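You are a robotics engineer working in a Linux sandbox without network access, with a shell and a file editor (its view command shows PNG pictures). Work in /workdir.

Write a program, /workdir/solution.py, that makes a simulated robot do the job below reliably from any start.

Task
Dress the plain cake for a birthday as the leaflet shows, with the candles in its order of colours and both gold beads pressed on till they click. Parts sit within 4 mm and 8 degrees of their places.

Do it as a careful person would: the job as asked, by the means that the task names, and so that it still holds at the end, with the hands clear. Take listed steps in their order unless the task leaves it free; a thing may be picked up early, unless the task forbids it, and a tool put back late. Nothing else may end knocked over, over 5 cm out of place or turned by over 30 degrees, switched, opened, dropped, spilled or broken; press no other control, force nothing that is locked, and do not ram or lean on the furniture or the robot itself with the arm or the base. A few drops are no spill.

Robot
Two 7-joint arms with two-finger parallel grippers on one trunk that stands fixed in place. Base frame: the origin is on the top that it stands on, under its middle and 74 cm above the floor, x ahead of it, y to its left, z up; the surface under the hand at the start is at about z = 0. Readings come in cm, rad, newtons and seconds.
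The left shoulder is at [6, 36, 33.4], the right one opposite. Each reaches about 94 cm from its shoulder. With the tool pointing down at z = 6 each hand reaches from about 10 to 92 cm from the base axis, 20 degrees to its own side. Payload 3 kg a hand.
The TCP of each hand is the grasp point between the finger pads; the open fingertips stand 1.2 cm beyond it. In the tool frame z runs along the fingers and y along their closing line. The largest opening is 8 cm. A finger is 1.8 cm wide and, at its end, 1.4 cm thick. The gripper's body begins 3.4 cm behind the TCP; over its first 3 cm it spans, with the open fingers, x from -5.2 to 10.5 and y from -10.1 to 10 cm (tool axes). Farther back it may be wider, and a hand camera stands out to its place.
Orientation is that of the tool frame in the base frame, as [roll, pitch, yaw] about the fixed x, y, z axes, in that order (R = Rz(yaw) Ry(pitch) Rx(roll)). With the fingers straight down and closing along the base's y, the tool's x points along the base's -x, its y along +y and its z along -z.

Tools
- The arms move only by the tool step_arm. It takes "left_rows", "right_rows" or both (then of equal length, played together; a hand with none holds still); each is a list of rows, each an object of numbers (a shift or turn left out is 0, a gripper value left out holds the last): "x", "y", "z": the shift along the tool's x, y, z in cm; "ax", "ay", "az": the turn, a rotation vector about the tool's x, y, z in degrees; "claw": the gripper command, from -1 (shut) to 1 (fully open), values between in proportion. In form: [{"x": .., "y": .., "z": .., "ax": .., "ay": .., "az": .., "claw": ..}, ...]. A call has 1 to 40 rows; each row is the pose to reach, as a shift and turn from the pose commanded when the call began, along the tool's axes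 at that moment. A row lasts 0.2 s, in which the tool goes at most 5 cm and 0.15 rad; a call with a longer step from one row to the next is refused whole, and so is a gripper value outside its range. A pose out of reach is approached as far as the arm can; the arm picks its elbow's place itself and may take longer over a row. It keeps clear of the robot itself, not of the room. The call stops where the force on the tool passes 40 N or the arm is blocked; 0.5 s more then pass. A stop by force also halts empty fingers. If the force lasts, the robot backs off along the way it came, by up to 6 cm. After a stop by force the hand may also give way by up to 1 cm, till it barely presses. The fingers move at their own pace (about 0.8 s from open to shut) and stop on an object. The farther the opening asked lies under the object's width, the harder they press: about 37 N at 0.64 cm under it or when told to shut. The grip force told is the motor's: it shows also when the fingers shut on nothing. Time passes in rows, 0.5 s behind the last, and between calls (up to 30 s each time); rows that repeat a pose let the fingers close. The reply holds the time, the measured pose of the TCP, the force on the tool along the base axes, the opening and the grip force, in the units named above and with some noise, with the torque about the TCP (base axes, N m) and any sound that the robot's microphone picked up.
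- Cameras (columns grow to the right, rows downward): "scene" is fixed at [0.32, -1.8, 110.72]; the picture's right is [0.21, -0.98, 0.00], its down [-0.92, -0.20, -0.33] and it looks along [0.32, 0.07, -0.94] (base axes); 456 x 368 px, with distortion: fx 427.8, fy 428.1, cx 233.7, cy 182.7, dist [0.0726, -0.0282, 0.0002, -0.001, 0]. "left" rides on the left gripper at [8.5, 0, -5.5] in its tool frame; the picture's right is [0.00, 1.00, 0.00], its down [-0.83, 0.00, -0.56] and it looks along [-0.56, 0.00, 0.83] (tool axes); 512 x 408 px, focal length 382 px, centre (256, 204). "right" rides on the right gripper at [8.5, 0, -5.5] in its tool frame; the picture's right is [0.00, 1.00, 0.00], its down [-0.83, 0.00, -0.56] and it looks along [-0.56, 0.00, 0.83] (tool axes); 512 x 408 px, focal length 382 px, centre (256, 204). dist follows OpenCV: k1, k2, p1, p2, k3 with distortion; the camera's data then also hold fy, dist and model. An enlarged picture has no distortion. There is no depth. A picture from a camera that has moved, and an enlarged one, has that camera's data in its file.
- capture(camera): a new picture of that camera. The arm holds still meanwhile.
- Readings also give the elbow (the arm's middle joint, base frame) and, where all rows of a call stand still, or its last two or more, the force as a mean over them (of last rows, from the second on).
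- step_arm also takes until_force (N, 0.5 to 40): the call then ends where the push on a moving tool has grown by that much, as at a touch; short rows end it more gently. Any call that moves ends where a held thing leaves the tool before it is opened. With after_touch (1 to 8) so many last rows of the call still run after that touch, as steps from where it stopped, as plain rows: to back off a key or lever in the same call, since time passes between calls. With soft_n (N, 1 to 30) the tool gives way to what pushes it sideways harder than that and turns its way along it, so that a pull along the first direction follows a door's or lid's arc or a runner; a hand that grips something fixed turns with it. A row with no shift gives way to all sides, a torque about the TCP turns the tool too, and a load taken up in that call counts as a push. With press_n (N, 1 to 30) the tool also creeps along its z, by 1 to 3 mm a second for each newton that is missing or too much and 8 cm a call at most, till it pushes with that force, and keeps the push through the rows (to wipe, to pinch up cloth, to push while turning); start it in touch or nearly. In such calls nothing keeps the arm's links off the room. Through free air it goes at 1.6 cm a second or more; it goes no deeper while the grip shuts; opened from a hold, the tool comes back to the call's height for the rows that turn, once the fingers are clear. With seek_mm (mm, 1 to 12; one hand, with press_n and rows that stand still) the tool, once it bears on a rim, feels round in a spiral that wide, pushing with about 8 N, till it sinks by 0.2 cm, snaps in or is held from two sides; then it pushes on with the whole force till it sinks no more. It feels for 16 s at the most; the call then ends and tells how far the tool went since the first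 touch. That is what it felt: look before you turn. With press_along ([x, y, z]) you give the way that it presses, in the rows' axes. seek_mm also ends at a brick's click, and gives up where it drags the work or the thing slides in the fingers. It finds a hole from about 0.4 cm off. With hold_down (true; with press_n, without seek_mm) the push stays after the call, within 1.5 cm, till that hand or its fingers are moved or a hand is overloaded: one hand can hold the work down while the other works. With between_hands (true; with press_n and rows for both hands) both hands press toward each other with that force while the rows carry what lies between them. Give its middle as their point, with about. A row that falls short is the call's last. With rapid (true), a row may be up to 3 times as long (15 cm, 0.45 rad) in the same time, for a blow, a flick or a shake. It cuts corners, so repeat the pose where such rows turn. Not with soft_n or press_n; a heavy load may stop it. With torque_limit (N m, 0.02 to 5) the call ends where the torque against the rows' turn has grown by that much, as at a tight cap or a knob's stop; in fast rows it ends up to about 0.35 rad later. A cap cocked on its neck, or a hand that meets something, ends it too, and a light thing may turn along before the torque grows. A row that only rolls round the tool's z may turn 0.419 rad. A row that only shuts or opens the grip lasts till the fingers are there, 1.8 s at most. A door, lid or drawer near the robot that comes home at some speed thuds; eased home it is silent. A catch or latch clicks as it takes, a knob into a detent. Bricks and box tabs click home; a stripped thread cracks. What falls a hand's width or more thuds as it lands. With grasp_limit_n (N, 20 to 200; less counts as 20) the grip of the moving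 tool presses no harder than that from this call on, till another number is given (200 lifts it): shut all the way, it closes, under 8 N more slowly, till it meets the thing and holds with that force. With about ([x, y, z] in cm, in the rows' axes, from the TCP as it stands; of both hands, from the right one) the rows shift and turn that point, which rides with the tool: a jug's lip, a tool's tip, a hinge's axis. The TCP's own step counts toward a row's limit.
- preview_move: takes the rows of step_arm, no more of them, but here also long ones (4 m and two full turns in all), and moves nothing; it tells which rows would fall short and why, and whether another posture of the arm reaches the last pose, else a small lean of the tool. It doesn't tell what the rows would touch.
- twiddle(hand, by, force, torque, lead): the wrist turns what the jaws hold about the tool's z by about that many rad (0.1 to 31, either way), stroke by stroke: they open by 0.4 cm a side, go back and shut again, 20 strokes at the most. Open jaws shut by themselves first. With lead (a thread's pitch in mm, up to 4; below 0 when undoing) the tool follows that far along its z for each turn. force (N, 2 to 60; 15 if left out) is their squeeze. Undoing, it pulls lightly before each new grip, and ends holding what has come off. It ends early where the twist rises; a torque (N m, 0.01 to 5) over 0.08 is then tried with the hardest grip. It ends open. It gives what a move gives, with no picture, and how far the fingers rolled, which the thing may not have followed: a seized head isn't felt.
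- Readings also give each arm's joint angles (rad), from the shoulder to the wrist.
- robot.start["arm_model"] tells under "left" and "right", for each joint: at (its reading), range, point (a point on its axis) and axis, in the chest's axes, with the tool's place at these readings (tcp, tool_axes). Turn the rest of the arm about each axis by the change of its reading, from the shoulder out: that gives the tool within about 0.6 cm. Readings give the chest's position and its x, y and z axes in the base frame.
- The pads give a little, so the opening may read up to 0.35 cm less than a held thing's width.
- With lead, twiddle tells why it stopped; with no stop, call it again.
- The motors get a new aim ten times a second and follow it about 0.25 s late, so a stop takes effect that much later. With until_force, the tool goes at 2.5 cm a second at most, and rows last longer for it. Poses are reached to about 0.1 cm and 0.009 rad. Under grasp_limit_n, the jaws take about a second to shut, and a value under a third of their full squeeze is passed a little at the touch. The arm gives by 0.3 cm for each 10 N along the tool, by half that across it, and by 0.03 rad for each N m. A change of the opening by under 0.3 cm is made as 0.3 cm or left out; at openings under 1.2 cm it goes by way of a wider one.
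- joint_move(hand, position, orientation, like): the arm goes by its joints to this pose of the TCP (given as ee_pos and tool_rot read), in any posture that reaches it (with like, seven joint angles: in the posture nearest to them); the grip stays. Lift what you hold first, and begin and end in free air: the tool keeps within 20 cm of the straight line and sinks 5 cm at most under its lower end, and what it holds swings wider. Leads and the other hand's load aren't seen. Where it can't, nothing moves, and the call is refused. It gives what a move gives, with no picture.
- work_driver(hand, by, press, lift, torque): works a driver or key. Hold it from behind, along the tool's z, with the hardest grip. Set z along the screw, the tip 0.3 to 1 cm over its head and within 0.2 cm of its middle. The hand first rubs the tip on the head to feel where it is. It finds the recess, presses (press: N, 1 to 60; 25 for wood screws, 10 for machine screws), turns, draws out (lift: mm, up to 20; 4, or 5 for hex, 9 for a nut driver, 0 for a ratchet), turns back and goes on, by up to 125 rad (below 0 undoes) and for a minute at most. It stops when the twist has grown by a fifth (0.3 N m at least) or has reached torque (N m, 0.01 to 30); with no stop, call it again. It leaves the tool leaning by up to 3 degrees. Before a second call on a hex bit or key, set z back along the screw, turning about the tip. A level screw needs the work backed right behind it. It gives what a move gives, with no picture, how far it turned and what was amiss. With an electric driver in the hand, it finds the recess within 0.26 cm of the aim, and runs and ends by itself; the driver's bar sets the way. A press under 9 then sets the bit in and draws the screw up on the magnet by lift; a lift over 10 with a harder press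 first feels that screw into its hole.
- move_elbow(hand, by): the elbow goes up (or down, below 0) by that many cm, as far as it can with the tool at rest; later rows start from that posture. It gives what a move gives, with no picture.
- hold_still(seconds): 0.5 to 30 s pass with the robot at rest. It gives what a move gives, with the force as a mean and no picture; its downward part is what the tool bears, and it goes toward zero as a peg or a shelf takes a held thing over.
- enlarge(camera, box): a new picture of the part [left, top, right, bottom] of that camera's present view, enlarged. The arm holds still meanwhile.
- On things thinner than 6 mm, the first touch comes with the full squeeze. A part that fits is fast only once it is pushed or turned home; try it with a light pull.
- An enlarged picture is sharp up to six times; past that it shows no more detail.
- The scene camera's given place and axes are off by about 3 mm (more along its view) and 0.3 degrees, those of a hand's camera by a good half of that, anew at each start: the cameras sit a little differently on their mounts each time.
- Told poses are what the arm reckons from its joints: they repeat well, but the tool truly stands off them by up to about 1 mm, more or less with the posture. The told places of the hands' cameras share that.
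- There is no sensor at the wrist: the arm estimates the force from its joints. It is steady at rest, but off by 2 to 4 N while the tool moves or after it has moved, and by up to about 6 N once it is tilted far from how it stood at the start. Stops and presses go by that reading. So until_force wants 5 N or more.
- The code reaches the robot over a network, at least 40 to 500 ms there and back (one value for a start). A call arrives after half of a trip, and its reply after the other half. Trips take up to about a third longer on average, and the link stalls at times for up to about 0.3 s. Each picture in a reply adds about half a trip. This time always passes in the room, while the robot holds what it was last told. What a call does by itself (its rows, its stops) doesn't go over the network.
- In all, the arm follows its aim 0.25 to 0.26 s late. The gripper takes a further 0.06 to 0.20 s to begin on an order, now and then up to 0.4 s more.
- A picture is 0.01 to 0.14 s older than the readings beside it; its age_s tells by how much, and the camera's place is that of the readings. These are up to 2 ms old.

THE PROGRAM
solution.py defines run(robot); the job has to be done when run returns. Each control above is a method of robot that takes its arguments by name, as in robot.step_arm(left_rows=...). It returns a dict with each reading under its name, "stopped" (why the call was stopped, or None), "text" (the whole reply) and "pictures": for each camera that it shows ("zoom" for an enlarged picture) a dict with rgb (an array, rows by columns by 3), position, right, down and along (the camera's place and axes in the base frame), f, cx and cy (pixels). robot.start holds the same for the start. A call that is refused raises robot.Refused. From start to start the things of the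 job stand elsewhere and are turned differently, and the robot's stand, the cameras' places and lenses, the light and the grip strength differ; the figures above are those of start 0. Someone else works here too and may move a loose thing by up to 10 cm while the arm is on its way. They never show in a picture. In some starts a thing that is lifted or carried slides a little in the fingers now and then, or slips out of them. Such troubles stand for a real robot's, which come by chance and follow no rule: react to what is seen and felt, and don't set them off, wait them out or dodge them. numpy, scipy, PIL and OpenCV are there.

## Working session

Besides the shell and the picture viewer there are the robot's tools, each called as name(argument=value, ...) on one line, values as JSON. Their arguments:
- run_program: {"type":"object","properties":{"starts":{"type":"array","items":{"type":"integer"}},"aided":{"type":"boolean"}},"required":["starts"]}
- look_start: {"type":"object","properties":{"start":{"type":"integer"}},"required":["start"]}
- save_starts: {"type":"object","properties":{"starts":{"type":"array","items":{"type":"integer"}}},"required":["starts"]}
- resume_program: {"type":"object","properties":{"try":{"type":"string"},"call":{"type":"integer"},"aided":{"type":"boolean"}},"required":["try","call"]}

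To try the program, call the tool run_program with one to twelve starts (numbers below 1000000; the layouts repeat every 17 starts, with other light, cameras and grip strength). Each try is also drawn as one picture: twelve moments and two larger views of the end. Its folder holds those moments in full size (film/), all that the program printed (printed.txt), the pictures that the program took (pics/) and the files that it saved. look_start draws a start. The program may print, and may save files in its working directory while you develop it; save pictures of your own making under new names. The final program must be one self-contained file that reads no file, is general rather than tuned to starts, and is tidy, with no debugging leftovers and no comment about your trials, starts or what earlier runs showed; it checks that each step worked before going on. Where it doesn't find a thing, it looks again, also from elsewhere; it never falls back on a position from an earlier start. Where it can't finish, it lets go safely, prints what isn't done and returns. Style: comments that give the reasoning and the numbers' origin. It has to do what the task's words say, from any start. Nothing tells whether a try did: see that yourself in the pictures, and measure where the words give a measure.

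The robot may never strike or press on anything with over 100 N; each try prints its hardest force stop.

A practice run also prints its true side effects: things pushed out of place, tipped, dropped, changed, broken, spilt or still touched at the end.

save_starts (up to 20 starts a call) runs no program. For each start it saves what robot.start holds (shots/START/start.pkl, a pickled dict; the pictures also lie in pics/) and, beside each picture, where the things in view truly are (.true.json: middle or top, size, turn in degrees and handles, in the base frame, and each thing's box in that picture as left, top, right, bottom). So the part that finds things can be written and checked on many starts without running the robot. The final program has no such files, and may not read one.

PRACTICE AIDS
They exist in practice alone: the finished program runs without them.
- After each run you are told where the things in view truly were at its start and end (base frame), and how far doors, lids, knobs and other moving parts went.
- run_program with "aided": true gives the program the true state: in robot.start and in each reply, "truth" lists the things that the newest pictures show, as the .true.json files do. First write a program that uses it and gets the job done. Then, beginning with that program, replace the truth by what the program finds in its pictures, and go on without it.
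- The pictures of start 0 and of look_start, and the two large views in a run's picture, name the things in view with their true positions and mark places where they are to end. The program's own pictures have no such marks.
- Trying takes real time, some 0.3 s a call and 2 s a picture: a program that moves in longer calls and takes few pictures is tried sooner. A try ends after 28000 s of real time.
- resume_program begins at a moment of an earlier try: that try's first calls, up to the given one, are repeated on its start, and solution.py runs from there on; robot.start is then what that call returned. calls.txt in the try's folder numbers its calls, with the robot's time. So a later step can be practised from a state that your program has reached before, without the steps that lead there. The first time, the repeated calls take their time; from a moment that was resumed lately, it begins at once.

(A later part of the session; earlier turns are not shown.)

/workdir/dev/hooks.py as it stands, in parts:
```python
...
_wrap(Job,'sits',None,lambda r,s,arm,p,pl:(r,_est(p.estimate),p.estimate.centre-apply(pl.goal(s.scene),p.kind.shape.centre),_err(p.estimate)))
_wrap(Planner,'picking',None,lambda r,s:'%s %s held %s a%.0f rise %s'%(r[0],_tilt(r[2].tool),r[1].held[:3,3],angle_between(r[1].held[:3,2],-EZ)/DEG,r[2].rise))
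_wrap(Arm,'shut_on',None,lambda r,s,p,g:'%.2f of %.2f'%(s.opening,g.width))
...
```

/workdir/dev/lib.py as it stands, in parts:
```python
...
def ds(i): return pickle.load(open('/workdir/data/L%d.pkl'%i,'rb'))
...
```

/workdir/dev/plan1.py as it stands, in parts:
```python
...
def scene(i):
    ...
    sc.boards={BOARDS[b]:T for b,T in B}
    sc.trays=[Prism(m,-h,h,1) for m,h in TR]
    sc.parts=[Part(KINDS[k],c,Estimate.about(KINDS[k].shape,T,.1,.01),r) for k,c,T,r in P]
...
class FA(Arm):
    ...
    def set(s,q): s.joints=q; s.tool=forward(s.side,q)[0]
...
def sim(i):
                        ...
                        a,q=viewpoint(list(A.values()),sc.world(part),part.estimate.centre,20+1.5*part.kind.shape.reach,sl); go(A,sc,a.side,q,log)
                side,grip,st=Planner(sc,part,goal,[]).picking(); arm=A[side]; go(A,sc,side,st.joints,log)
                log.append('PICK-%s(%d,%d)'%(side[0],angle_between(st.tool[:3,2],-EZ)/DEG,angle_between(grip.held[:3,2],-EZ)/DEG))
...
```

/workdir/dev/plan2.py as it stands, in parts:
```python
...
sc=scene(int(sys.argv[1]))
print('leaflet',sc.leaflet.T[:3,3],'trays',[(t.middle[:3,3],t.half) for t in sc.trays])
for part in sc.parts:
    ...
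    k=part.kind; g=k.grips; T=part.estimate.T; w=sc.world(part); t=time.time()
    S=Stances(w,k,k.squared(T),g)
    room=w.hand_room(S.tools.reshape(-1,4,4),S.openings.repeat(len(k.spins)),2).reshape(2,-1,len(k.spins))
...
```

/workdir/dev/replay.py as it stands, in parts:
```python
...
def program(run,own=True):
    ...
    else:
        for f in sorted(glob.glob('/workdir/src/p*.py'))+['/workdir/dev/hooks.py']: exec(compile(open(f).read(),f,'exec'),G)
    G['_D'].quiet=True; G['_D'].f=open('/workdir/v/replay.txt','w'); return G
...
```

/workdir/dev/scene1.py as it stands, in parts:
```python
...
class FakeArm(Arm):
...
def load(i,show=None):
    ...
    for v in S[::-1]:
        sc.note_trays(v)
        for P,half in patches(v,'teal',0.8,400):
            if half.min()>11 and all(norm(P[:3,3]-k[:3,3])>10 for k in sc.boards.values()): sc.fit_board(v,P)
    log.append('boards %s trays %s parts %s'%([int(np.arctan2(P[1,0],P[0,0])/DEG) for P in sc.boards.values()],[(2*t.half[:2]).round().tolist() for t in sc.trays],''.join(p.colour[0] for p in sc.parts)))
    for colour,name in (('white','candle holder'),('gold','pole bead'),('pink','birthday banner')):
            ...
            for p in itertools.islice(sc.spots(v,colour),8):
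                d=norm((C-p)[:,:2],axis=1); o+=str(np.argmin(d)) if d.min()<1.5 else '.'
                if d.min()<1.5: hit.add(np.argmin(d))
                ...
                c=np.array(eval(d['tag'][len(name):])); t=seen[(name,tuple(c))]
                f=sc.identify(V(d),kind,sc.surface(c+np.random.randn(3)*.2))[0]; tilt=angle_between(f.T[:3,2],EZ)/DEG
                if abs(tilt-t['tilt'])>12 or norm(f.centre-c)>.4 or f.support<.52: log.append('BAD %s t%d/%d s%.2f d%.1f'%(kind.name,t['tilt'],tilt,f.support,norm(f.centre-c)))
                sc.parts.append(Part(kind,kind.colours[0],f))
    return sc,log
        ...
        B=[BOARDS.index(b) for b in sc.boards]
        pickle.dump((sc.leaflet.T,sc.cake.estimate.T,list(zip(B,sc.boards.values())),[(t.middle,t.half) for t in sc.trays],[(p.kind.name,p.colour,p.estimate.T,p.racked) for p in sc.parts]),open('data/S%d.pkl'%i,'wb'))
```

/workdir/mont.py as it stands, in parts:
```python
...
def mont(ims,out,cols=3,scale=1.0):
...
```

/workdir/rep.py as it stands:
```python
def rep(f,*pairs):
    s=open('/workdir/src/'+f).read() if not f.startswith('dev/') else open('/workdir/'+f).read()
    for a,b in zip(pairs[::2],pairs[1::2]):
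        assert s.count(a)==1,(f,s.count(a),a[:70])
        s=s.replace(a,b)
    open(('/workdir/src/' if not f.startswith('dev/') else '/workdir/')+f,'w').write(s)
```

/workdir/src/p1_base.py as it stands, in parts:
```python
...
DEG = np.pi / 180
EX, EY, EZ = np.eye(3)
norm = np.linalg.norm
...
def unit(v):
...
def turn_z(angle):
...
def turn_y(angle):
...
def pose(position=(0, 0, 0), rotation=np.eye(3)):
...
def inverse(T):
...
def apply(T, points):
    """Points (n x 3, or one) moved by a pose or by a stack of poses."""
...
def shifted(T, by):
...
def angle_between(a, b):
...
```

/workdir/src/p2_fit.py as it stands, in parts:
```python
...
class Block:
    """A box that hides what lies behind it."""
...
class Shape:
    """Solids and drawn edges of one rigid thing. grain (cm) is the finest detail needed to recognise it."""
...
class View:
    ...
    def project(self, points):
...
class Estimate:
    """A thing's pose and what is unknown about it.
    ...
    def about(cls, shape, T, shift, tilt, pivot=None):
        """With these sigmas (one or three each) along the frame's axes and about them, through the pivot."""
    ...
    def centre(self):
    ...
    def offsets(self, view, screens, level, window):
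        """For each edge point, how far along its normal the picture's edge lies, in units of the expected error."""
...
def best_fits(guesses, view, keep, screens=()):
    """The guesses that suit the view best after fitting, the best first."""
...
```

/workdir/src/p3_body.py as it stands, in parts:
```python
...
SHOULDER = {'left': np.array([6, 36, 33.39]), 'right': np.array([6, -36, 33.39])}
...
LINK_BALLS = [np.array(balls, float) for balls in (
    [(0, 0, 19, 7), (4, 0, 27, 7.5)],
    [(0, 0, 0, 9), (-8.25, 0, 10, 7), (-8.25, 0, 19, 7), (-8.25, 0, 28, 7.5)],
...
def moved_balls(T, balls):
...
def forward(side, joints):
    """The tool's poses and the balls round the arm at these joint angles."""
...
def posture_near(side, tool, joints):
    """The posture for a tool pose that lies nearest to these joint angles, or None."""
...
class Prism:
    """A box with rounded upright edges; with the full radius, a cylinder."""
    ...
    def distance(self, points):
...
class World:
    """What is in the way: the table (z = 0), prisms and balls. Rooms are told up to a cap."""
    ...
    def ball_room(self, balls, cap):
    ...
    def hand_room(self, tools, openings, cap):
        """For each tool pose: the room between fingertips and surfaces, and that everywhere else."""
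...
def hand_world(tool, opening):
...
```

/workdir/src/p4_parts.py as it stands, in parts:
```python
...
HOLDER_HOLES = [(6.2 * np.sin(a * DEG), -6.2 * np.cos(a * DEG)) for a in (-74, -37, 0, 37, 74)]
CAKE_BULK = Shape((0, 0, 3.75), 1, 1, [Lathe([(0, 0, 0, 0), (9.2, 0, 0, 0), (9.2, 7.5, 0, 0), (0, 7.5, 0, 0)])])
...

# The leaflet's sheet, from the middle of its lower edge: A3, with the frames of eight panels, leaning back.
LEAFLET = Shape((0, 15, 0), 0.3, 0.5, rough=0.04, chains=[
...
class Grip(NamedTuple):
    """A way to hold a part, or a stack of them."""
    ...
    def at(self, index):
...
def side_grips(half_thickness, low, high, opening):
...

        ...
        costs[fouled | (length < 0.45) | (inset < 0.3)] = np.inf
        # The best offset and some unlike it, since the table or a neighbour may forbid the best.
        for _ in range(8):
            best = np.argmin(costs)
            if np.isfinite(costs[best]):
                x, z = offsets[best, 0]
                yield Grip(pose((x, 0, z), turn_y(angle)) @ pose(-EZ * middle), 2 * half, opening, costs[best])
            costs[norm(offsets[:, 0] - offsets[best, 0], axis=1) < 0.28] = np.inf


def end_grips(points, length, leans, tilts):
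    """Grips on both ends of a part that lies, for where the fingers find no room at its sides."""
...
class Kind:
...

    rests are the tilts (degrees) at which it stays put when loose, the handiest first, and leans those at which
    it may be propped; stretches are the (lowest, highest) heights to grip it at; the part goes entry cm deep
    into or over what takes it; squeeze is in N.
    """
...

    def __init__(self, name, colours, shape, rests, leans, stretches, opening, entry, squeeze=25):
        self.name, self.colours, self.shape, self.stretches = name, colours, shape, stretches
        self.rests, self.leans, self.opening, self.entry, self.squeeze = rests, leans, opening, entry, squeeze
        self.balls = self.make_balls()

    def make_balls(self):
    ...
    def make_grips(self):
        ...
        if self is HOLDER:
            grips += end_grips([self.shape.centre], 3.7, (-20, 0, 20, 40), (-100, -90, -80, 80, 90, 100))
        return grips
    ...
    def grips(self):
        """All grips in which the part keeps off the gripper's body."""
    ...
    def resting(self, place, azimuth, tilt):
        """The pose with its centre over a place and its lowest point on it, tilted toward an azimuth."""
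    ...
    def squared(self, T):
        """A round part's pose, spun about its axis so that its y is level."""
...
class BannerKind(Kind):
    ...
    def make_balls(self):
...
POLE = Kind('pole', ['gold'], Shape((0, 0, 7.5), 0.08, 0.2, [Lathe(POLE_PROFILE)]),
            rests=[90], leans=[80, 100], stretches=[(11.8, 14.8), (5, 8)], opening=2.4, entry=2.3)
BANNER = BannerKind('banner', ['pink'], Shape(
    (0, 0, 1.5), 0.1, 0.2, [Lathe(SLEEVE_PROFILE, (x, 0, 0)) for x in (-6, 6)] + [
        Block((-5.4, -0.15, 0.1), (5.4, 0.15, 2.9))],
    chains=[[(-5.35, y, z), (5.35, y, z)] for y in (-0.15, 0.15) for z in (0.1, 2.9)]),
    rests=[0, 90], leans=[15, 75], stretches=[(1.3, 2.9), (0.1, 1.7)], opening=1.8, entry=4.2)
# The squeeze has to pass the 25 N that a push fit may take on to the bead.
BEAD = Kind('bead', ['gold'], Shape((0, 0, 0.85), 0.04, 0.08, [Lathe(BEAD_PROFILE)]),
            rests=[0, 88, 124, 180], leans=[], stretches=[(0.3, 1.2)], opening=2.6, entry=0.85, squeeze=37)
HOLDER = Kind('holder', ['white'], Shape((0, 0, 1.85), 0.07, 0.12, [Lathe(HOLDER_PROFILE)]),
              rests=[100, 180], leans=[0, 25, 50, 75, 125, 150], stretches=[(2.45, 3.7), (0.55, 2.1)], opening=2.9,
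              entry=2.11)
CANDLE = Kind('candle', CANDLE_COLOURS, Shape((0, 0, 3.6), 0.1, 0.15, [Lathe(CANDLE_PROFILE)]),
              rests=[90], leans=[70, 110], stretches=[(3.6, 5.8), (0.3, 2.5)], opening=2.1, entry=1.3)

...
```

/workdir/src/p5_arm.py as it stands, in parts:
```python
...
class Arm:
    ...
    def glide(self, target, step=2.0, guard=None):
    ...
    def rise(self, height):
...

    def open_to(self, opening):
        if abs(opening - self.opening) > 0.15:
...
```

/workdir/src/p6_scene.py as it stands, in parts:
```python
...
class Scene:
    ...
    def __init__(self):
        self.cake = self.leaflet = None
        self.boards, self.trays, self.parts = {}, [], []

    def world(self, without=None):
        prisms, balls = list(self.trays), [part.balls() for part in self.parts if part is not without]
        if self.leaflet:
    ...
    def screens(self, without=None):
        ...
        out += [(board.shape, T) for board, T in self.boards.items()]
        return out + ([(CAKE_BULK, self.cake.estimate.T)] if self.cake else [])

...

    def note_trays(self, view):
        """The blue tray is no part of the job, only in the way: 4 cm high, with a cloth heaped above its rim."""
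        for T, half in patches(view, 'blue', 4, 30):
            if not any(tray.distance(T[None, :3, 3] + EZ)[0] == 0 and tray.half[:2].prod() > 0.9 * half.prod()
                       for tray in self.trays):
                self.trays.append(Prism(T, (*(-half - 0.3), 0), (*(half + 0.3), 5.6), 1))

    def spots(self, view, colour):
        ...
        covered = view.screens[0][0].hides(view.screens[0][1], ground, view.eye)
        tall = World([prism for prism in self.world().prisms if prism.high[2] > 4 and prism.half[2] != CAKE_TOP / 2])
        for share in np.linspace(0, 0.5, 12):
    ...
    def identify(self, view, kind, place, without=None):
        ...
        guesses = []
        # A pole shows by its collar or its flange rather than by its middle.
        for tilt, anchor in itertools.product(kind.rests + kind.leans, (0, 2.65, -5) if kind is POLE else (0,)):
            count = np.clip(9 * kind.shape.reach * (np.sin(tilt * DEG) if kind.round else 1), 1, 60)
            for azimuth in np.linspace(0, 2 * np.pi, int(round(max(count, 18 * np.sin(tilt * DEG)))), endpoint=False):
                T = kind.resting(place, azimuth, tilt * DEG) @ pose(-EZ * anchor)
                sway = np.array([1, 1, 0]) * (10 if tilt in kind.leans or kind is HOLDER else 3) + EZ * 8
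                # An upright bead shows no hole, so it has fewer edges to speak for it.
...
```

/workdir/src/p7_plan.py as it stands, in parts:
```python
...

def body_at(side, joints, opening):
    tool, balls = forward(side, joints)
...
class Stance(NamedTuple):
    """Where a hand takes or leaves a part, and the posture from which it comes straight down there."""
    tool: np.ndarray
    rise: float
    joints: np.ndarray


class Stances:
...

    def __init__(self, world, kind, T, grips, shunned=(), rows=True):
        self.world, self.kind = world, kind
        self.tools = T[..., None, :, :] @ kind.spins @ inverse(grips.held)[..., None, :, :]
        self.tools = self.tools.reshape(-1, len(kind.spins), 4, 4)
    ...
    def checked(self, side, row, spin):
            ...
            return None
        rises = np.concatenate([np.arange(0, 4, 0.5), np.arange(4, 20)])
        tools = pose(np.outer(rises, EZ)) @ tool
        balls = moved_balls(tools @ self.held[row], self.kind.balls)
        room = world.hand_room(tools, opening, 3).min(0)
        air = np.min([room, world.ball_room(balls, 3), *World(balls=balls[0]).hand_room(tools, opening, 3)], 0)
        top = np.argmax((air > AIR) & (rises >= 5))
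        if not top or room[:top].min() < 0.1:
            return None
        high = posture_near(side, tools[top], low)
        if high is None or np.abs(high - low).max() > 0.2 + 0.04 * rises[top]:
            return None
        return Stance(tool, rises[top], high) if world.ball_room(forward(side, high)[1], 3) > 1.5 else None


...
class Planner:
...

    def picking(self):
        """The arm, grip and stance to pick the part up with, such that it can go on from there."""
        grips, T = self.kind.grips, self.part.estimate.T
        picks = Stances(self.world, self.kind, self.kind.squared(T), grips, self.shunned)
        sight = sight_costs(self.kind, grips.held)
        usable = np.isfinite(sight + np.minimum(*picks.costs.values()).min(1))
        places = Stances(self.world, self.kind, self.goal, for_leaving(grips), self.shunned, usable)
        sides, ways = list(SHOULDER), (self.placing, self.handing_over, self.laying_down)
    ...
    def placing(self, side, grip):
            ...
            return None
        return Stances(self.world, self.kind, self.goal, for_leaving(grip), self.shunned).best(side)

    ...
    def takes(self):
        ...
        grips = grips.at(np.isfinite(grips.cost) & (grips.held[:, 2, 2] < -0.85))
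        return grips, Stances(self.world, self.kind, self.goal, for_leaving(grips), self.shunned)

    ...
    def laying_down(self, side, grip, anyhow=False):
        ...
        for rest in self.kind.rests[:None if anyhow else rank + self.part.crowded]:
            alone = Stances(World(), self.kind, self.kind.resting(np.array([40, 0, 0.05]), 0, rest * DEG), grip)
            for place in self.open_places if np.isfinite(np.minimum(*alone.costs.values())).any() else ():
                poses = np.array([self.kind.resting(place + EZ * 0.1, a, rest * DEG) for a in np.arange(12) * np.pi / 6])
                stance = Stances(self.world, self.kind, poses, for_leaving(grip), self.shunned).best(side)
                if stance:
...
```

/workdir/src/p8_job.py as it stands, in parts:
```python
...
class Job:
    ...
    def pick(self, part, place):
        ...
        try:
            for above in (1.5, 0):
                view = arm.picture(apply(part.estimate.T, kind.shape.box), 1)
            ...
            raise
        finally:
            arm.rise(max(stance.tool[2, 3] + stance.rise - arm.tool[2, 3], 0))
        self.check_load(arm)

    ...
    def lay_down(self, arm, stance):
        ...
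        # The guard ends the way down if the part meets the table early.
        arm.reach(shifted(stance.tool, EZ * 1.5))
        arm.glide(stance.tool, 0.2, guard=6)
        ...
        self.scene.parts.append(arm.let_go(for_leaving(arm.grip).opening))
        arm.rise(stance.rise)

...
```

View /workdir/v/a.png

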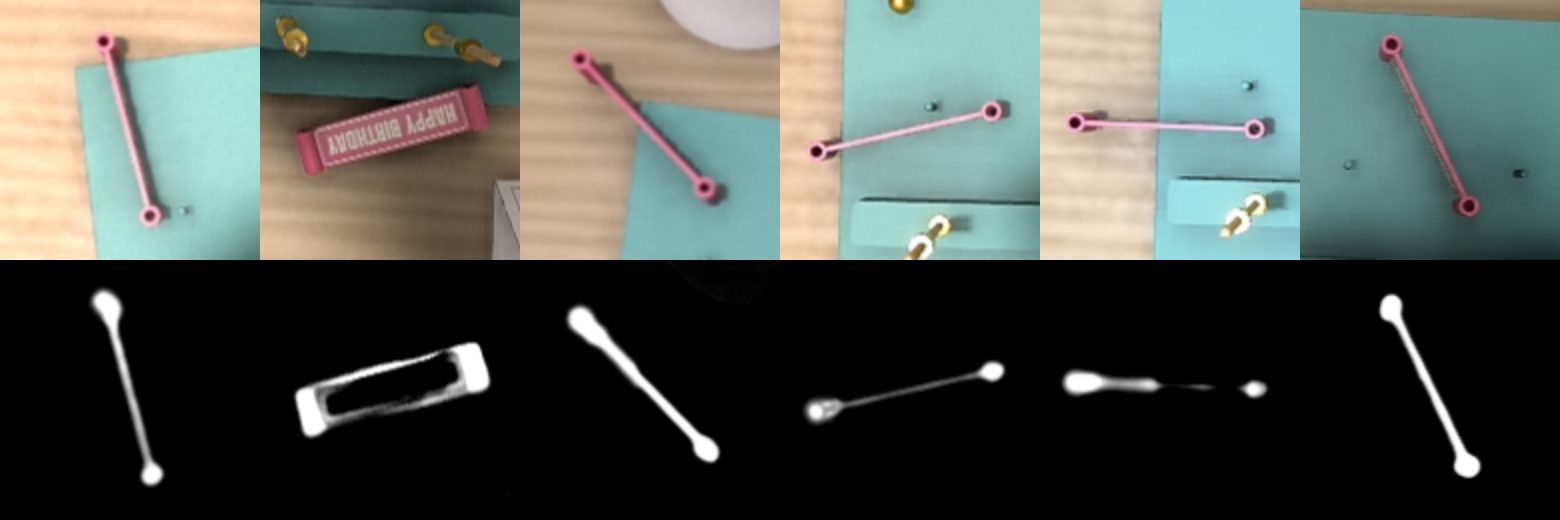

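```bash
cd /workdir; python3 - <<'E'
from rep import rep
rep('p4_parts.py','''        # The best offset and some unlike it, since the table or a neighbour may forbid the best.
        for _ in range(8):
            best = np.argmin(costs)
            if np.isfinite(costs[best]):
                x, z = offsets[best, 0]
                yield Grip(pose((x, 0, z), turn_y(angle)) @ pose(-EZ * middle), 2 * half, opening, costs[best])
            costs[norm(offsets[:, 0] - offsets[best, 0], axis=1) < 0.28] = np.inf
''','''        # The best offset, and ever shallower ones for where the table or a neighbour stops the fingertips early.
        outward = offsets[:, 0] @ np.array([(-0.7, 0.7), (0, 1), (0.5, 0.87)]).T
        for best in {np.argmin(costs - weight * way) for way in outward.T for weight in (0, 0.4, 1.2, 5)}:
            if np.isfinite(costs[best]):
                x, z = offsets[best, 0]
                yield Grip(pose((x, 0, z), turn_y(angle)) @ pose(-EZ * middle), 2 * half, opening, costs[best])
''',
"grips += end_grips([self.shape.centre], 3.7, (-20, 0, 20, 40), (-100, -90, -80, 80, 90, 100))","grips += end_grips([self.shape.centre], 3.7, [0], (-100, -90, -80, 80, 90, 100))",
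"""    it may be propped; stretches are the (lowest, highest) heights to grip it at; the part goes entry cm deep
    into or over what takes it; squeeze is in N.""","""    it may be propped; stretches are the (lowest, highest) heights to grip it at; the part goes entry cm deep
    into or over what takes it; squeeze is in N; showy lists the places, from its centre, that may catch the eye.""",
"opening, entry, squeeze=25):","opening, entry, squeeze=25, showy=()):",
"        self.balls = self.make_balls()","        self.balls, self.showy = self.make_balls(), np.array([(0, 0, 0), *showy], float)",
"rests=[90], leans=[80, 100], stretches=[(11.8, 14.8), (5, 8)], opening=2.4, entry=2.3)","rests=[90], leans=[0, 80, 100], stretches=[(11.8, 14.8), (5, 8)], opening=2.4, entry=2.3,\n            showy=[(0, 0, 2.65), (0, 0, -5)])",
"opening=1.8, entry=4.2)","opening=1.8, entry=4.2, showy=[(6, 0, 0)])",
"rests=[90], leans=[70, 110]","rests=[90], leans=[0, 70, 110]",
"# The leaflet's sheet,","""# The blue tray with the tea towel is no part of the job, but parts may lie hard by it.
TRAY_HALF, TRAY_TOP, TOWEL_TOP = np.array([8.45, 7.5]), 4.0, 4.8
TRAY = Shape((0, 0, TRAY_TOP), 0.2, 0.3, [Block((*-TRAY_HALF + 0.3, 0), (*TRAY_HALF - 0.3, TRAY_TOP))], rough=0.05,
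             chains=[[(*(TRAY_HALF - inset) * (x, y), TRAY_TOP) for inset in insets] for x, y in ((1, 1), (-1, -1))
                     for insets in ([(0, 1), (0, 2 * TRAY_HALF[1] - 1)], [(1, 0), (2 * TRAY_HALF[0] - 1, 0)])])

# The leaflet's sheet,""")
rep('p6_scene.py',"""        # A pole shows by its collar or its flange rather than by its middle.
        for tilt, anchor in itertools.product(kind.rests + kind.leans, (0, 2.65, -5) if kind is POLE else (0,)):""","        for tilt, showy in itertools.product(kind.rests + kind.leans, kind.showy):",
"T = kind.resting(place, azimuth, tilt * DEG) @ pose(-EZ * anchor)","T = kind.resting(place, azimuth, tilt * DEG)\n                T = shifted(T, -T[:3, :3] @ showy * (1, 1, 0))",
'''        """The blue tray is no part of the job, only in the way: 4 cm high, with a cloth heaped above its rim."""
        for T, half in patches(view, 'blue', 4, 30):
            if not any(tray.distance(T[None, :3, 3] + EZ)[0] == 0 and tray.half[:2].prod() > 0.9 * half.prod()
                       for tray in self.trays):
                self.trays.append(Prism(T, (*(-half - 0.3), 0), (*(half + 0.3), 5.6), 1))
''','''        """The towel may hide much of the tray's blue, so its rim is sought all round the patch."""
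        guesses = [Estimate.about(TRAY, T @ pose((x, y, 0), turn_z(yaw)), (1.5, 1.5, 0.05), (0.001, 0.001, 3 * DEG))
                   for x, y in itertools.product((-6, 0, 6), repeat=2) for yaw in (0, np.pi / 2)]
        fit = best_fits(guesses, view, 4)[0]
        if fit.support > 0.5:
            self.tray = fit.T
''',"def note_trays(self, view):","def fit_tray(self, view, T):",
"self.cake = self.leaflet = None\n        self.boards, self.trays, self.parts = {}, [], []","self.cake = self.leaflet = self.tray = None\n        self.boards, self.parts = {}, []",
"prisms, balls = list(self.trays), [part.balls() for part in self.parts if part is not without]","""prisms, balls = [], [part.balls() for part in self.parts if part is not without]
        if self.tray is not None:
            prisms += [Prism(self.tray, (*-TRAY_HALF + inset, 0), (*TRAY_HALF - inset, top), 1.2)
                       for inset, top in ((0, TRAY_TOP), (1, TOWEL_TOP))]""",
"""        return out + ([(CAKE_BULK, self.cake.estimate.T)] if self.cake else [])""","""        out += [(TRAY, self.tray)] if self.tray is not None else []
        return out + ([(CAKE_BULK, self.cake.estimate.T)] if self.cake else [])""",
"if prism.high[2] > 4 and","if prism.high[2] > 3.5 and",
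)
rep('dev/scene1.py',"        sc.note_trays(v)\n","        for P,half in patches(v,'blue',4,30):\n            if sc.tray is None: sc.fit_tray(v,P)\n",
"[(2*t.half[:2]).round().tolist() for t in sc.trays]","sc.tray is not None and sc.tray[:2,3].round(1)",
"[(t.middle,t.half) for t in sc.trays]","sc.tray",
"                sc.parts.append(Part(kind,kind.colours[0],f))","""                if kind.round and abs(tilt-t['tilt'])>2:
                    f.T=pose(f.T[:3,3],turn_z(np.arctan2(f.T[1,2],f.T[0,2]))@turn_y(t['tilt']*DEG))
                f.T=shifted(f.T,t['centre']-f.centre)
                sc.parts.append(Part(kind,kind.colours[0],f))""",
"d=norm((C-p)[:,:2],axis=1);","d=norm((C-p)[:,:2],axis=1)-6*(colour=='pink');",
"sc.surface(c+np.random.randn(3)*.2))[0]","sc.surface(c+np.random.randn(3)*.1))[0]")
rep('dev/plan1.py',"sc.trays=[Prism(m,-h,h,1) for m,h in TR]","sc.tray=TR")
rep('dev/plan2.py',",'trays',[(t.middle[:3,3],t.half) for t in sc.trays]","")
E
python3 -c "
import sys; sys.path.insert(0,'dev')
from lib import *
print([(k.name,len(k.grips.cost)) for k in (POLE,BANNER,BEAD,HOLDER,CANDLE)]); print(ds(0)[1].popitem())"
(python3 dev/scene1.py 0 1 2 3 4 5 6 7 8 > /tmp/o1 2>&1 &  python3 dev/scene1.py 9 10 11 12 13 14 15 16 >/tmp/o2 2>&1; wait); cat /tmp/o1 /tmp/o2 | sed 's/leaf.*boards//' | cut -c1-260
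```

```text
[('pole', 397), ('banner', 471), ('bead', 348), ('holder', 366), ('candle', 566)]
(('pole bead', (46.7, -39.4, 0.9)), {'name': 'pole bead', 'centre': [46.7, -39.4, 0.9], 'size': [1.7, 1.7, 1.7], 'yaw': 80.0, 'tilt': 180, 'foot_top_z': [0.0, 1.7]})
0  [-83, -90] trays [35.5 57.6] parts ggypbrg; 0.213.4.|........|034.....; ........|01......|0.......; ........|000.....|0....0..; BAD bead t180/5 s0.96 d0.4 13s
1  [-90, -85] trays [35.7 40.3] parts ypbrggg; 104320..|3.......|10.42..3; ........|10......|10......; .......|000.....|........; BAD holder t101/100 s0.83 d0.4 14s
2  [-90, -88] trays [35.5 51.8] parts ypbrggg; .2.0134.|........|1.34....; ........|10......|0.......; .....|000.....|...... 13s
3  [-93, -90] trays [35.5 62.6] parts ggypbrg; 21043...|........|.0.4.3..; ........|01......|10......; ........|000.....|000...00 13s
4  [-90, -88] trays [30.5 52.5] parts ypbrggg; 0214....|........|204.3...; ........|01......|10......; ........|000.....|........ 13s
5  [-89, -89] trays [35.5 53.1] parts ypbrggg; 1420.3..|........|12.04.31; ........|10......|0.......; ....|000..00.|.....; BAD holder t100/98 s0.74 d0.4; BAD holder t0/1 s0.75 d0.4; BAD bead t0/4 s0.93 d0.4; BAD bead t0/7 s0.85 d0.4 13s
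6  [-89, -94] trays [35.6 52.7] parts ypbrggg; 2143.0..|........|30.....2; ........|01......|10......; ......|000.0...|........; BAD holder t180/159 s0.68 d0.3; BAD banner t0/14 s0.90 d0.3 14s
7  [-92, -89] trays [35.4 62.9] parts ggypbr; 04213...|........|43......; ........|01......|01......; ........|000000..|00000.0.; BAD banner t90/75 s0.66 d1.0 13s
8  [-90, -89] trays [35.6 52.7] parts ypbrggg; 2.031..4|........|2103.4..; ........|10......|0.......; ......|000.....|00.0....; BAD bead t0/6 s0.93 d0.6 13s
9  [-94, -90] trays False parts ggypbrg; 0.12..3.|........|13.4....; ........|10......|10......; ........|000.....|000..... 13s
10  [-90, -97] trays [30.5 52.5] parts ypbrggg; 12304...|........|123..04.; ........|10......|1.......; ........|000.....|........; BAD bead t0/7 s0.92 d0.6 13s
11  [-90, -90] trays [30.5 57.4] parts ggypbrg; 04.1...2|........|143.....; ........|01......|01..1...; ........|000.....|000.....; BAD bead t0/8 s0.91 d0.5; BAD bead t180/1 s0.84 d0.3; BAD banner t0/14 s0.91 d0.4 14s
12  [-84, -91] trays [35.5 52.6] parts pbrggg; 1.2.403.|........|413.....; ........|10......|.0......; ......|000..0..|000..... 13s
13  [-86, -101] trays [35.6 52.8] parts ypbrggg; .01423..|........|23.41...; ........|10......|0.......; .....|000.0...|00.....; BAD bead t180/3 s0.80 d0.2 13s
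14  [-90, -91] trays [35.5 52.7] parts rpbrggg; 0.1423..|........|204..3..; ........|10......|10......; ......|000..0..|0.......; BAD banner t0/0 s0.44 d0.3 13s
15  [-90, -89] trays [35.5 62.8] parts ggypbr; 20143...|........|43......; ........|01......|10......; ........|00....|000..... 14s
16  [-96, -90] trays [35.5 61.1] parts ggypbrg; 0421.3..|........|43....2.; ........|01......|10....0.; ........|00...|0000....; BAD bead t180/2 s0.86 d0.1 13s
```

```bash
cd /workdir; python3 dev/plan2.py 0; cat > /tmp/a.py <<'E'
import sys; sys.path.insert(0,'/workdir/dev')
from plan1 import *
sc=scene(0)
part=[p for p in sc.parts if p.kind is HOLDER][0]
part.estimate.T=HOLDER.resting(np.array([20,20,0.]),0,180*DEG)
pl=Place('h',HOLDER,hole=HOLDER_HOLES[0]); P=Planner(sc,part,pl.goal(sc),[])
g=HOLDER.grips; S=Stances(P.world,HOLDER,part.estimate.T,g); c=S.costs['left'].min(1)+g.cost
takes,places=P.takes; print(len(takes.cost),[np.isfinite(places.costs[s].min(1)).sum() for s in SHOULDER])
for i in np.argsort(c)[:6]:
    grip=g.at(i); t=time.time(); m=P.handing_over('left',grip)
    print(c[i],grip.width,apply(grip.held,EZ*1.3),grip.held[:3,2],m is not None,time.time()-t)
    costs = takes.cost + places.costs['right'].min(1); rows = np.argsort(costs)[:min(40, np.isfinite(costs).sum())]
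    giver = pose(EZ * 100); tools = giver @ grip.held @ HOLDER.spins[::3] @ inverse(takes.held[rows])[:, None]
    hand = hand_world(giver, grip.width) + hand_world(giver, grip.opening)
    room = hand.hand_room(tools.reshape(-1, 4, 4), HOLDER.opening, 2); print(room.min(0).max(), (room.min(0)>.2).sum())
E
python3 /tmp/a.py
```

```text
leaflet [52.778  0.054  0.935]
holder [42.9 35.9  1.9] 99 n 366 free 0 tips 68 rest 12 {'left': np.int64(0), 'right': np.int64(0)} {'left': False, 'right': False} 0.5
holder [45.7 39.6  2.7] 0 n 366 free 1399 tips 3187 rest 1399 {'left': np.int64(1398), 'right': np.int64(25)} {'left': True, 'right': True} 1.1
holder [29.2 48.9  1.9] 179 n 366 free 88 tips 151 rest 356 {'left': np.int64(88), 'right': np.int64(2)} {'left': False, 'right': False} 2.0
holder [32.  24.9  1.9] 99 n 366 free 45 tips 208 rest 50 {'left': np.int64(31), 'right': np.int64(45)} {'left': True, 'right': True} 0.6
holder [46.3 23.3  2.7] 1 n 366 free 909 tips 3181 rest 909 {'left': np.int64(901), 'right': np.int64(886)} {'left': True, 'right': True} 1.2
bead [ 20.5 -20.1   0.9] 0 n 348 free 1075 tips 1440 rest 1495 {'left': np.int64(1057), 'right': np.int64(996)} {'left': True, 'right': True} 0.9
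bead [ 46.7 -39.4   0.9] 179 n 348 free 804 tips 1421 rest 1052 {'left': np.int64(0), 'right': np.int64(804)} {'left': False, 'right': True} 0.8
banner [ 31.2 -35.1   2.3] 8 n 471 free 192 tips 223 rest 236 {'left': np.int64(172), 'right': np.int64(162)} {'left': True, 'right': True} 0.5
57 [np.int64(55), np.int64(55)]
2.8826857885149573 0.48 [-0.484  0.     0.781] [-0.643  0.     0.766] False 3.4315097332000732
1.8356627109411505 480
2.8911916374165614 0.48 [-0.481  0.     0.784] [-0.766  0.     0.643] False 3.539743661880493
1.8356580756846164 480
2.914719164912421 0.48 [-0.487  0.     0.778] [-0.5    0.     0.866] False 3.4660985469818115
1.774252932210677 480
2.9187994068673326 0.48 [-0.481  0.     0.884] [-0.766  0.     0.643] False 3.3929569721221924
1.8726199738481313 480
2.9216372617525908 0.48 [-0.387  0.     0.778] [-0.5    0.     0.866] False 2.7074503898620605
1.6768500288815793 480
2.9330164534747163 0.48 [-0.381  0.     0.884] [-0.766  0.     0.643] False 3.1609017848968506
1.7726198307969838 480
```

```bash
cd /workdir; cat > /tmp/a.py <<'E'
import sys; sys.path.insert(0,'/workdir/dev')
from plan1 import *
import collections
def tracer(fn,*a):
    C=collections.Counter(); names=set(fn)
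    def tr(fr,ev,arg):
        if fr.f_code.co_name not in names: return None
        def loc(fr,ev,arg):
            if ev=='line': C[(fr.f_code.co_name,fr.f_lineno)]+=1
            return loc
        return loc
    sys.settrace(tr); r=a[0](*a[1:]); sys.settrace(None)
    print(' '.join('%s%d:%d'%(k[0][0],k[1],v) for k,v in sorted(C.items()))); return r
sc=scene(0)
part=[p for p in sc.parts if p.kind is HOLDER][2]
pl=Place('h',HOLDER,hole=HOLDER_HOLES[0]); P=Planner(sc,part,pl.goal(sc),[])
g=HOLDER.grips; S=Stances(P.world,HOLDER,part.estimate.T,g); c=S.costs['left'].min(1)+g.cost
i=np.argmin(c); tracer(['checked'],S.best,'left')
tracer(['meeting','checked'],P.handing_over,'left',g.at(i))
E
python3 /tmp/a.py; grep -n "def checked" -A 20 src/p7_plan.py | cut -c1-60 | sed -n '4,20p'; grep -n "def meeting" -A 18 src/p7_plan.py | cut -c1-70
```

```text
c154:40 c155:40 c156:40 c157:40 c159:40 c160:40 c161:40 c162:40 c163:40 c164:40 c165:40 c167:40 c168:40 c169:40
c154:30 c155:30 c156:30 c157:30 c159:30 c160:30 c161:30 c162:30 c163:30 c164:30 c165:30 c167:30 c168:30 c170:30 m281:30 m282:90 m283:30 m284:30 m285:480 m286:450 m287:450 m288:450 m296:30
156-        low = best_posture(side, tool, world, 0.5)
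157-        if low is None:
158-            return None
159-        rises = np.concatenate([np.arange(0, 4, 0.5), np
160-        tools = pose(np.outer(rises, EZ)) @ tool
161-        balls = moved_balls(tools @ self.held[row], self
162-        room = world.hand_room(tools, opening, 3).min(0)
163-        air = np.min([room, world.ball_room(balls, 3), *
164-        top = np.argmax((air > AIR) & (rises >= 5))
165-        if not top or room[:top].min() < 0.1:
166-            return None
167-        high = posture_near(side, tools[top], low)
168-        if high is None or np.abs(high - low).max() > 0.
169-            return None
170-        return Stance(tool, rises[top], high) if world.b
171-
172-
279:    def meeting(self, side, between):
280-        """Postures, in the free space over the table's middle, in
281-        turns = Rotation.random(150, random_state=0).as_matrix()
282-        gives = np.concatenate([pose(place, turns) for place in ((
283-        takes, back = gives @ between, pose(-EZ * BACK)
284-        costs = posture_costs(side, gives) + posture_costs(OTHER[s
285-        for i in np.argsort(costs)[:min(15, np.isfinite(costs).sum
286-            giver = best_posture(side, gives[i], self.world, 4)
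287-            if giver is None or self.world.hand_room(np.array([giv
288-                continue
289-            taker = best_posture(OTHER[side], takes[i], self.world
290-            if taker is None or World(balls=forward(side, giver)[1
291-                continue
292-            backed = [posture_near(s, tool @ back, q)
293-                      for s, tool, q in ((side, gives[i], giver), 
294-            if all(b is not None and np.abs(b - q).max() < 0.5 for
295-                return giver, backed[1]
296-        return None
297-
```

```bash
cd /workdir; python3 - <<'E'
from rep import rep
rep('p3_body.py',"[(0, 0, 19, 7), (4, 0, 27, 7.5)]","[(0, 0, 23, 7), (4, 0, 28, 7.5)]")
E
cat >> /tmp/a.py <<'E'
S=Stances(P.world,HOLDER,part.estimate.T,g); C=S.costs['left']
for k in np.argsort(C,None)[:88:8]:
    i,s=np.unravel_index(k,C.shape); tool=S.tools[i,s]; low=best_posture('left',tool,P.world,.5)
    print(C[i,s].round(1),tool[:3,2],tool[:3,0],low,[None if (h:=posture_near('left',shifted(tool,EZ*r),low)) is None else np.abs(h-low).max().round(2) for r in (2,4,6,8)])
E
python3 /tmp/a.py
```

```text
c154:40 c155:40 c156:40 c157:40 c159:40 c160:40 c161:40 c162:40 c163:40 c164:40 c165:40 c167:40 c168:40 c169:40
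c154:1 c155:1 c156:1 c157:1 c159:1 c160:1 c161:1 c162:1 c163:1 c164:1 c165:1 c167:1 c168:1 c170:1 m281:1 m282:3 m283:1 m284:1 m285:1 m286:1 m287:1 m289:1 m290:1 m292:4 m293:4 m294:1 m295:1
2.4 [-0.002  0.172 -0.985] [0.    0.985 0.172] [ 0.076  0.267 -0.724  2.828 -1.923 -0.035 -0.267] [np.float64(0.47), np.float64(0.69), None, None]
2.7 [-0.002  0.172 -0.985] [0.    0.985 0.172] [-0.076  0.251 -0.589  2.83  -1.91   0.002 -0.305] [np.float64(0.58), np.float64(0.79), None, None]
2.8 [ 0.028  0.17  -0.985] [0.171 0.97  0.172] [-0.432  0.216 -0.261  2.83  -2.012  0.065 -0.42 ] [np.float64(0.34), np.float64(1.09), None, None]
2.9 [-0.062  0.336 -0.94 ] [ 0.162 -0.926 -0.341] [ 0.578  0.448 -0.395  2.822  1.803 -0.158  0.156] [np.float64(0.28), np.float64(0.49), np.float64(0.66), np.float64(0.74)]
3.1 [-0.089  0.491 -0.866] [-0.149  0.853  0.499] [ 0.273  0.528 -0.026  2.803  1.66  -0.46  -2.764] [np.float64(0.18), np.float64(0.37), np.float64(0.58), None]
3.2 [-0.002  0.172 -0.985] [-0.    -0.985 -0.172] [ 0.497  0.379 -0.487  2.813  1.953  0.001 -0.344] [np.float64(0.43), np.float64(0.73), np.float64(1.18), np.float64(1.78)]
3.4 [-0.002 -0.001 -1.   ] [-0.342 -0.94   0.002] [-1.013  0.384  0.774  2.75   1.966 -0.287 -1.035] [np.float64(0.2), np.float64(0.37), np.float64(0.57), None]
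3.6 [-0.002 -0.001 -1.   ] [ 0.    -1.     0.001] [-1.032  0.394  0.773  2.733  1.985 -0.297 -0.728] [np.float64(0.2), np.float64(0.36), np.float64(0.54), None]
3.8 [-0.033 -0.172 -0.985] [-0.171 -0.97   0.175] [ 0.512  0.23  -0.794  2.918  1.167  0.35  -0.036] [np.float64(0.51), np.float64(1.37), None, None]
4.0 [ 0.057  0.162 -0.985] [-0.337 -0.926 -0.172] [ 0.694  0.409 -0.681  2.823  2.125  0.102 -0.843] [np.float64(0.13), np.float64(0.66), np.float64(1.24), np.float64(2.23)]
4.8 [-0.033 -0.172 -0.985] [ 0.171  0.97  -0.175] [ 0.385  0.205 -0.684  2.923  1.118  0.318 -3.149] [np.float64(0.6), np.float64(1.43), None, None]
```

```bash
cd /workdir; python3 - <<'E'
from rep import rep
rep('p7_plan.py','''    """Where a hand takes or leaves a part, and the posture from which it comes straight down there."""
    tool: np.ndarray
    rise: float
    joints: np.ndarray
''','''    """Where a hand takes or leaves a part. It comes from a posture in free air, and straight down the last bit."""
    tool: np.ndarray
    rise: float             # the height of that last bit
    away: np.ndarray        # the shift from its top to free air
    joints: np.ndarray
''',
'''    def __init__(self, world, kind, T, grips, shunned=(), rows=True):
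        self.world, self.kind = world, kind
''','''    def __init__(self, world, kind, T, grips, rise, shunned=(), rows=True):
        self.world, self.kind, self.rise = world, kind, rise
''',
'''        rises = np.concatenate([np.arange(0, 4, 0.5), np.arange(4, 20)])
        tools = pose(np.outer(rises, EZ)) @ tool
        balls = moved_balls(tools @ self.held[row], self.kind.balls)
        room = world.hand_room(tools, opening, 3).min(0)
        air = np.min([room, world.ball_room(balls, 3), *World(balls=balls[0]).hand_room(tools, opening, 3)], 0)
        top = np.argmax((air > AIR) & (rises >= 5))
        if not top or room[:top].min() < 0.1:
            return None
        high = posture_near(side, tools[top], low)
        if high is None or np.abs(high - low).max() > 0.2 + 0.04 * rises[top]:
            return None
        return Stance(tool, rises[top], high) if world.ball_room(forward(side, high)[1], 3) > 1.5 else None
''','''        heights = np.concatenate([np.arange(0, 5, 0.5), np.arange(5, 20)])
        beyond = np.maximum(heights - self.rise, 0)
        # Close to its shoulder the arm cannot fold any further, and has to rise outward.
        for slope in (0, 1):
            away = np.outer(beyond, EZ + slope * unit((tool[:3, 3] - SHOULDER[side]) * (1, 1, 0)))
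            tools = pose(away + np.outer(heights - beyond, EZ)) @ tool
            balls = moved_balls(tools @ self.held[row], self.kind.balls)
            room, load_room = world.hand_room(tools, opening, 3).min(0), world.ball_room(balls, 3)
            air = np.min([room, load_room, *World(balls=balls[0]).hand_room(tools, opening, 3)], 0)
            top = np.argmax((air > AIR) & (heights >= max(5, self.rise)))
            if not top or room[:top].min() < 0.1 or (slope and load_room[:top][beyond[:top] > 0].min(initial=1) < 0.3):
                continue
            joints = followed(side, tools[:top + 1], low)
            if joints is not None and world.ball_room(forward(side, joints)[1], 3) > 1.5:
                return Stance(tool, self.rise, away[top], joints)
        return None
''',
'''def body_at(''','''def followed(side, tools, joints):
    """The posture in which an arm ends that goes through these nearby tool poses, or None if it has to jump."""
    for tool in tools[np.linspace(0, len(tools) - 1, 4).astype(int)[1:]]:
        before, joints = joints, posture_near(side, tool, joints)
        if joints is None or np.abs(joints - before).max() > 0.3:
            return None
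    return joints


def body_at(''',
"picks = Stances(self.world, self.kind, self.kind.squared(T), grips, self.shunned)","picks = Stances(self.world, self.kind, self.kind.squared(T), grips, 3.5 if self.part.racked else 1.5,\n                        self.shunned)",
"places = Stances(self.world, self.kind, self.goal, for_leaving(grips), self.shunned, usable)","places = self.at_goal(grips, usable)",
"return Stances(self.world, self.kind, self.goal, for_leaving(grip), self.shunned).best(side)","return self.at_goal(grip).best(side)",
"return grips, Stances(self.world, self.kind, self.goal, for_leaving(grips), self.shunned)","return grips, self.at_goal(grips)",
"    def picking(self):","""    def at_goal(self, grips, rows=True):
        return Stances(self.world, self.kind, self.goal, for_leaving(grips), self.kind.entry + 2, self.shunned, rows)

    def picking(self):""",
"0, rest * DEG), grip)","0, rest * DEG), grip, 1.5)",
"poses, for_leaving(grip), self.shunned)","poses, for_leaving(grip), 1.5, self.shunned)")
rep('p5_arm.py','''    def open_to(''','''    def withdraw(self, stance):
        """Back to free air by the planned way, from wherever on that way the hand is."""
        below = stance.tool[2, 3] + stance.rise - self.tool[2, 3]
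        if below > 0:
            self.rise(below)
        self.glide(shifted(self.tool, stance.away * max(1 + min(below, 0) / (stance.away[2] + 1e-9), 0)))

    def open_to(''')
rep('p8_job.py',"""            raise
        finally:
            arm.rise(max(stance.tool[2, 3] + stance.rise - arm.tool[2, 3], 0))""","""            raise
        finally:
            arm.withdraw(stance)""",
"""        finally:
            arm.rise(max(stance.tool[2, 3] + stance.rise - arm.tool[2, 3], 0))""","""        finally:
            arm.withdraw(stance)""",
"arm.rise(stance.rise)","arm.withdraw(stance)",
"arm.reach(shifted(stance.tool, EZ * 1.5))","arm.reach(shifted(stance.tool, EZ * stance.rise))",
"for above in (1.5, 0):","for above in (stance.rise, 0):")
rep('dev/plan1.py',"""                side,grip,st=Planner(sc,part,goal,[]).picking(); arm=A[side]""","""                try: side,grip,st=Planner(sc,part,goal,[]).picking()
                except Trouble:
                    log.append('NOWAY%s'%part.estimate.centre.round()); parts.remove(part)
                    if not parts: raise
                    part=min(parts,key=lambda p:norm(p.estimate.centre-goal[:3,3])); continue
                arm=A[side]""","for _ in range(8):","for _ in range(12):")
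rep('dev/plan2.py',"k.squared(T),g)","k.squared(T),g,1.5)")
rep('dev/hooks.py',"r[2].rise))","r[2].away))")
E
timeout 550 python3 dev/plan1.py 0 v 2>&1 | tail -30
```

```text
0 left pole t0c PICK-r(0,0) PLACE 2.5s
0 right pole t0c PICK-r(0,0) r2 PLACE 2.1s
0 banner t8c PICK-r(8,0) r2 PLACE 1.1s
0 bead on the left pole t0 r2 r2 PICK-l(0,0) r2 PLACE 9.4s
0 bead on the right pole t179c PICK-r(0,179) LAY t179 PICK-r(39,139) r2 LAY t123 r2 r2 PICK-l(6,129) LAY t88 p3 r2 PICK-l(8,80) PLACE 18.5s
0 holder 1 t1c r2 PICK-l(29,30) PLACE 2.0s
0 holder 5 t99c r2 PICK-l(19,80) r2 r1 HAND(30) p2 r2 PLACE 6.7s
0 holder 2 t99c p2 NOWAY[43. 36.  2.] t0c PICK-l(39,40) r2 PLACE 1.8s
0 holder 4 t99c NOWAY[43. 36.  2.] t179c PICK-l(29,149) r2 !!FAIL the right arm has no free way 56.8s
0 holder 3 t99c NOWAY[43. 36.  2.] !!FAIL no way to take the holder 0.4s
0 red candle t0c PICK-l(19,20) r2 PLACE 1.9s
0 purple candle t0c PICK-l(19,20) r2 PLACE 2.0s
0 yellow candle t0c PICK-l(10,10) PLACE 1.8s
0 blue candle t0c PICK-l(10,10) r2 PLACE 2.0s
0 green candle t0c r2 PICK-l(20,20) PLACE 1.7s
```

```bash
cd /workdir; cat > /tmp/a.py <<'E'
import sys; sys.path.insert(0,'/workdir/dev')
from plan1 import *
for i in range(17):
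    sc=scene(i); out=[]
    left=[p for p in sc.parts if not p.racked]
    while left:
        for part in left:
            k=part.kind; w=sc.world(part)
            S=Stances(w,k,k.squared(part.estimate.T),k.grips,1.5)
            if any(S.best(s) for s in SHOULDER): break
        else: break
        left.remove(part); sc.parts.remove(part)
    B=sc.boards[BOARDS[1]]
    for p in left:
        L=inverse(B)@p.estimate.T
        out.append('%s base%s board%s t%d az%d'%(p.kind.name,p.estimate.centre.round(1),apply(L,p.kind.shape.centre).round(1),angle_between(L[:3,2],EZ)/DEG,np.arctan2(L[1,2],L[0,2])/DEG))
    print(i,out,flush=True)
E
timeout 570 python3 /tmp/a.py
```

```text
0 ['holder base[42.9 35.9  1.9] board[-4.5  8.5  1.9] t99 az29']
1 ['holder base[32.8 32.5  1.9] board[-16.2  -1.9   1.9] t1 az-157', 'banner base[ 38.5 -43.6   2.3] board[59.9  3.9  2.3] t4 az80']
2 []
3 []
4 ['holder base[28.2 31.7  1.9] board[-5.3 -1.1  1.9] t100 az-129', 'holder base[28.7 28.9  1.9] board[-2.5 -0.6  1.9] t97 az91', 'bead base[ 10.2 -25.2   0.9] board[ 51.6 -19.1   0.9] t0 az-76', 'banner base[ 22.9 -38.5   2.3] board[64.9 -6.4  2.3] t0 az19']
5 ['holder base[35.9 12.3  1.1] board[13.9  1.4  1.1] t100 az-52']
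6 ['holder base[32.3 28.8  1.9] board[-2.2 -2.1  1.9] t101 az-143']
7 ['banner base[ 48.2 -17.4   1.1] board[54.1 13.7  1.1] t75 az104']
8 []
9 []
10 ['holder base[27.7 28.   1.9] board[-1.5 -1.8  1.9] t99 az152', 'banner base[ 19.6 -42.5   2.3] board[69.  -9.8  2.3] t0 az29']
11 ['bead base[42.7 -9.1  0.9] board[40.4 13.4  0.9] t179 az140', 'banner base[ 27.9 -16.1   2.3] board[47.4 -1.4  2.3] t14 az64']
12 []
13 ['banner base[ 36.8 -30.2   2.3] board[56.2 -0.9  2.3] t0 az-31']
14 []
15 []
16 []
```

```bash
cd /workdir; cat > /tmp/a.py <<'E'
import sys; sys.path.insert(0,'/workdir/dev')
from scene1 import *
ims=[]
for i,c in ((0,(42.9,35.9)),(1,(32.8,32.5)),(4,(28.5,30)),(4,(10.2,-25.2)),(5,(35.9,12.3)),(6,(32.3,28.8)),(7,(48.2,-17.4)),(10,(27.7,28)),(11,(42.7,-9.1)),(11,(27.9,-16.1))):
    data,seen=ds(i); A=FakeArm(); S=[A.view_of(d['pic']) for d in data if d['tag']=='survey']; v=min(S,key=lambda v:norm(v.eye[:2]-c))
    x,y=np.meshgrid(np.linspace(16,-16,300),np.linspace(16,-16,300),indexing='ij')
    im=cv2.remap(v.rgb[:,:,::-1].copy(),v.project(np.stack([x+c[0],y+c[1],0*x+2],-1)).astype(np.float32),None,cv2.INTER_CUBIC)
    cv2.putText(im,'%d %s'%(i,c),(2,12),0,.45,(0,0,255),1); ims.append(im)
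mont(ims,'v/a.png',5)
E
python3 /tmp/a.py
```

```text
(no output)
```

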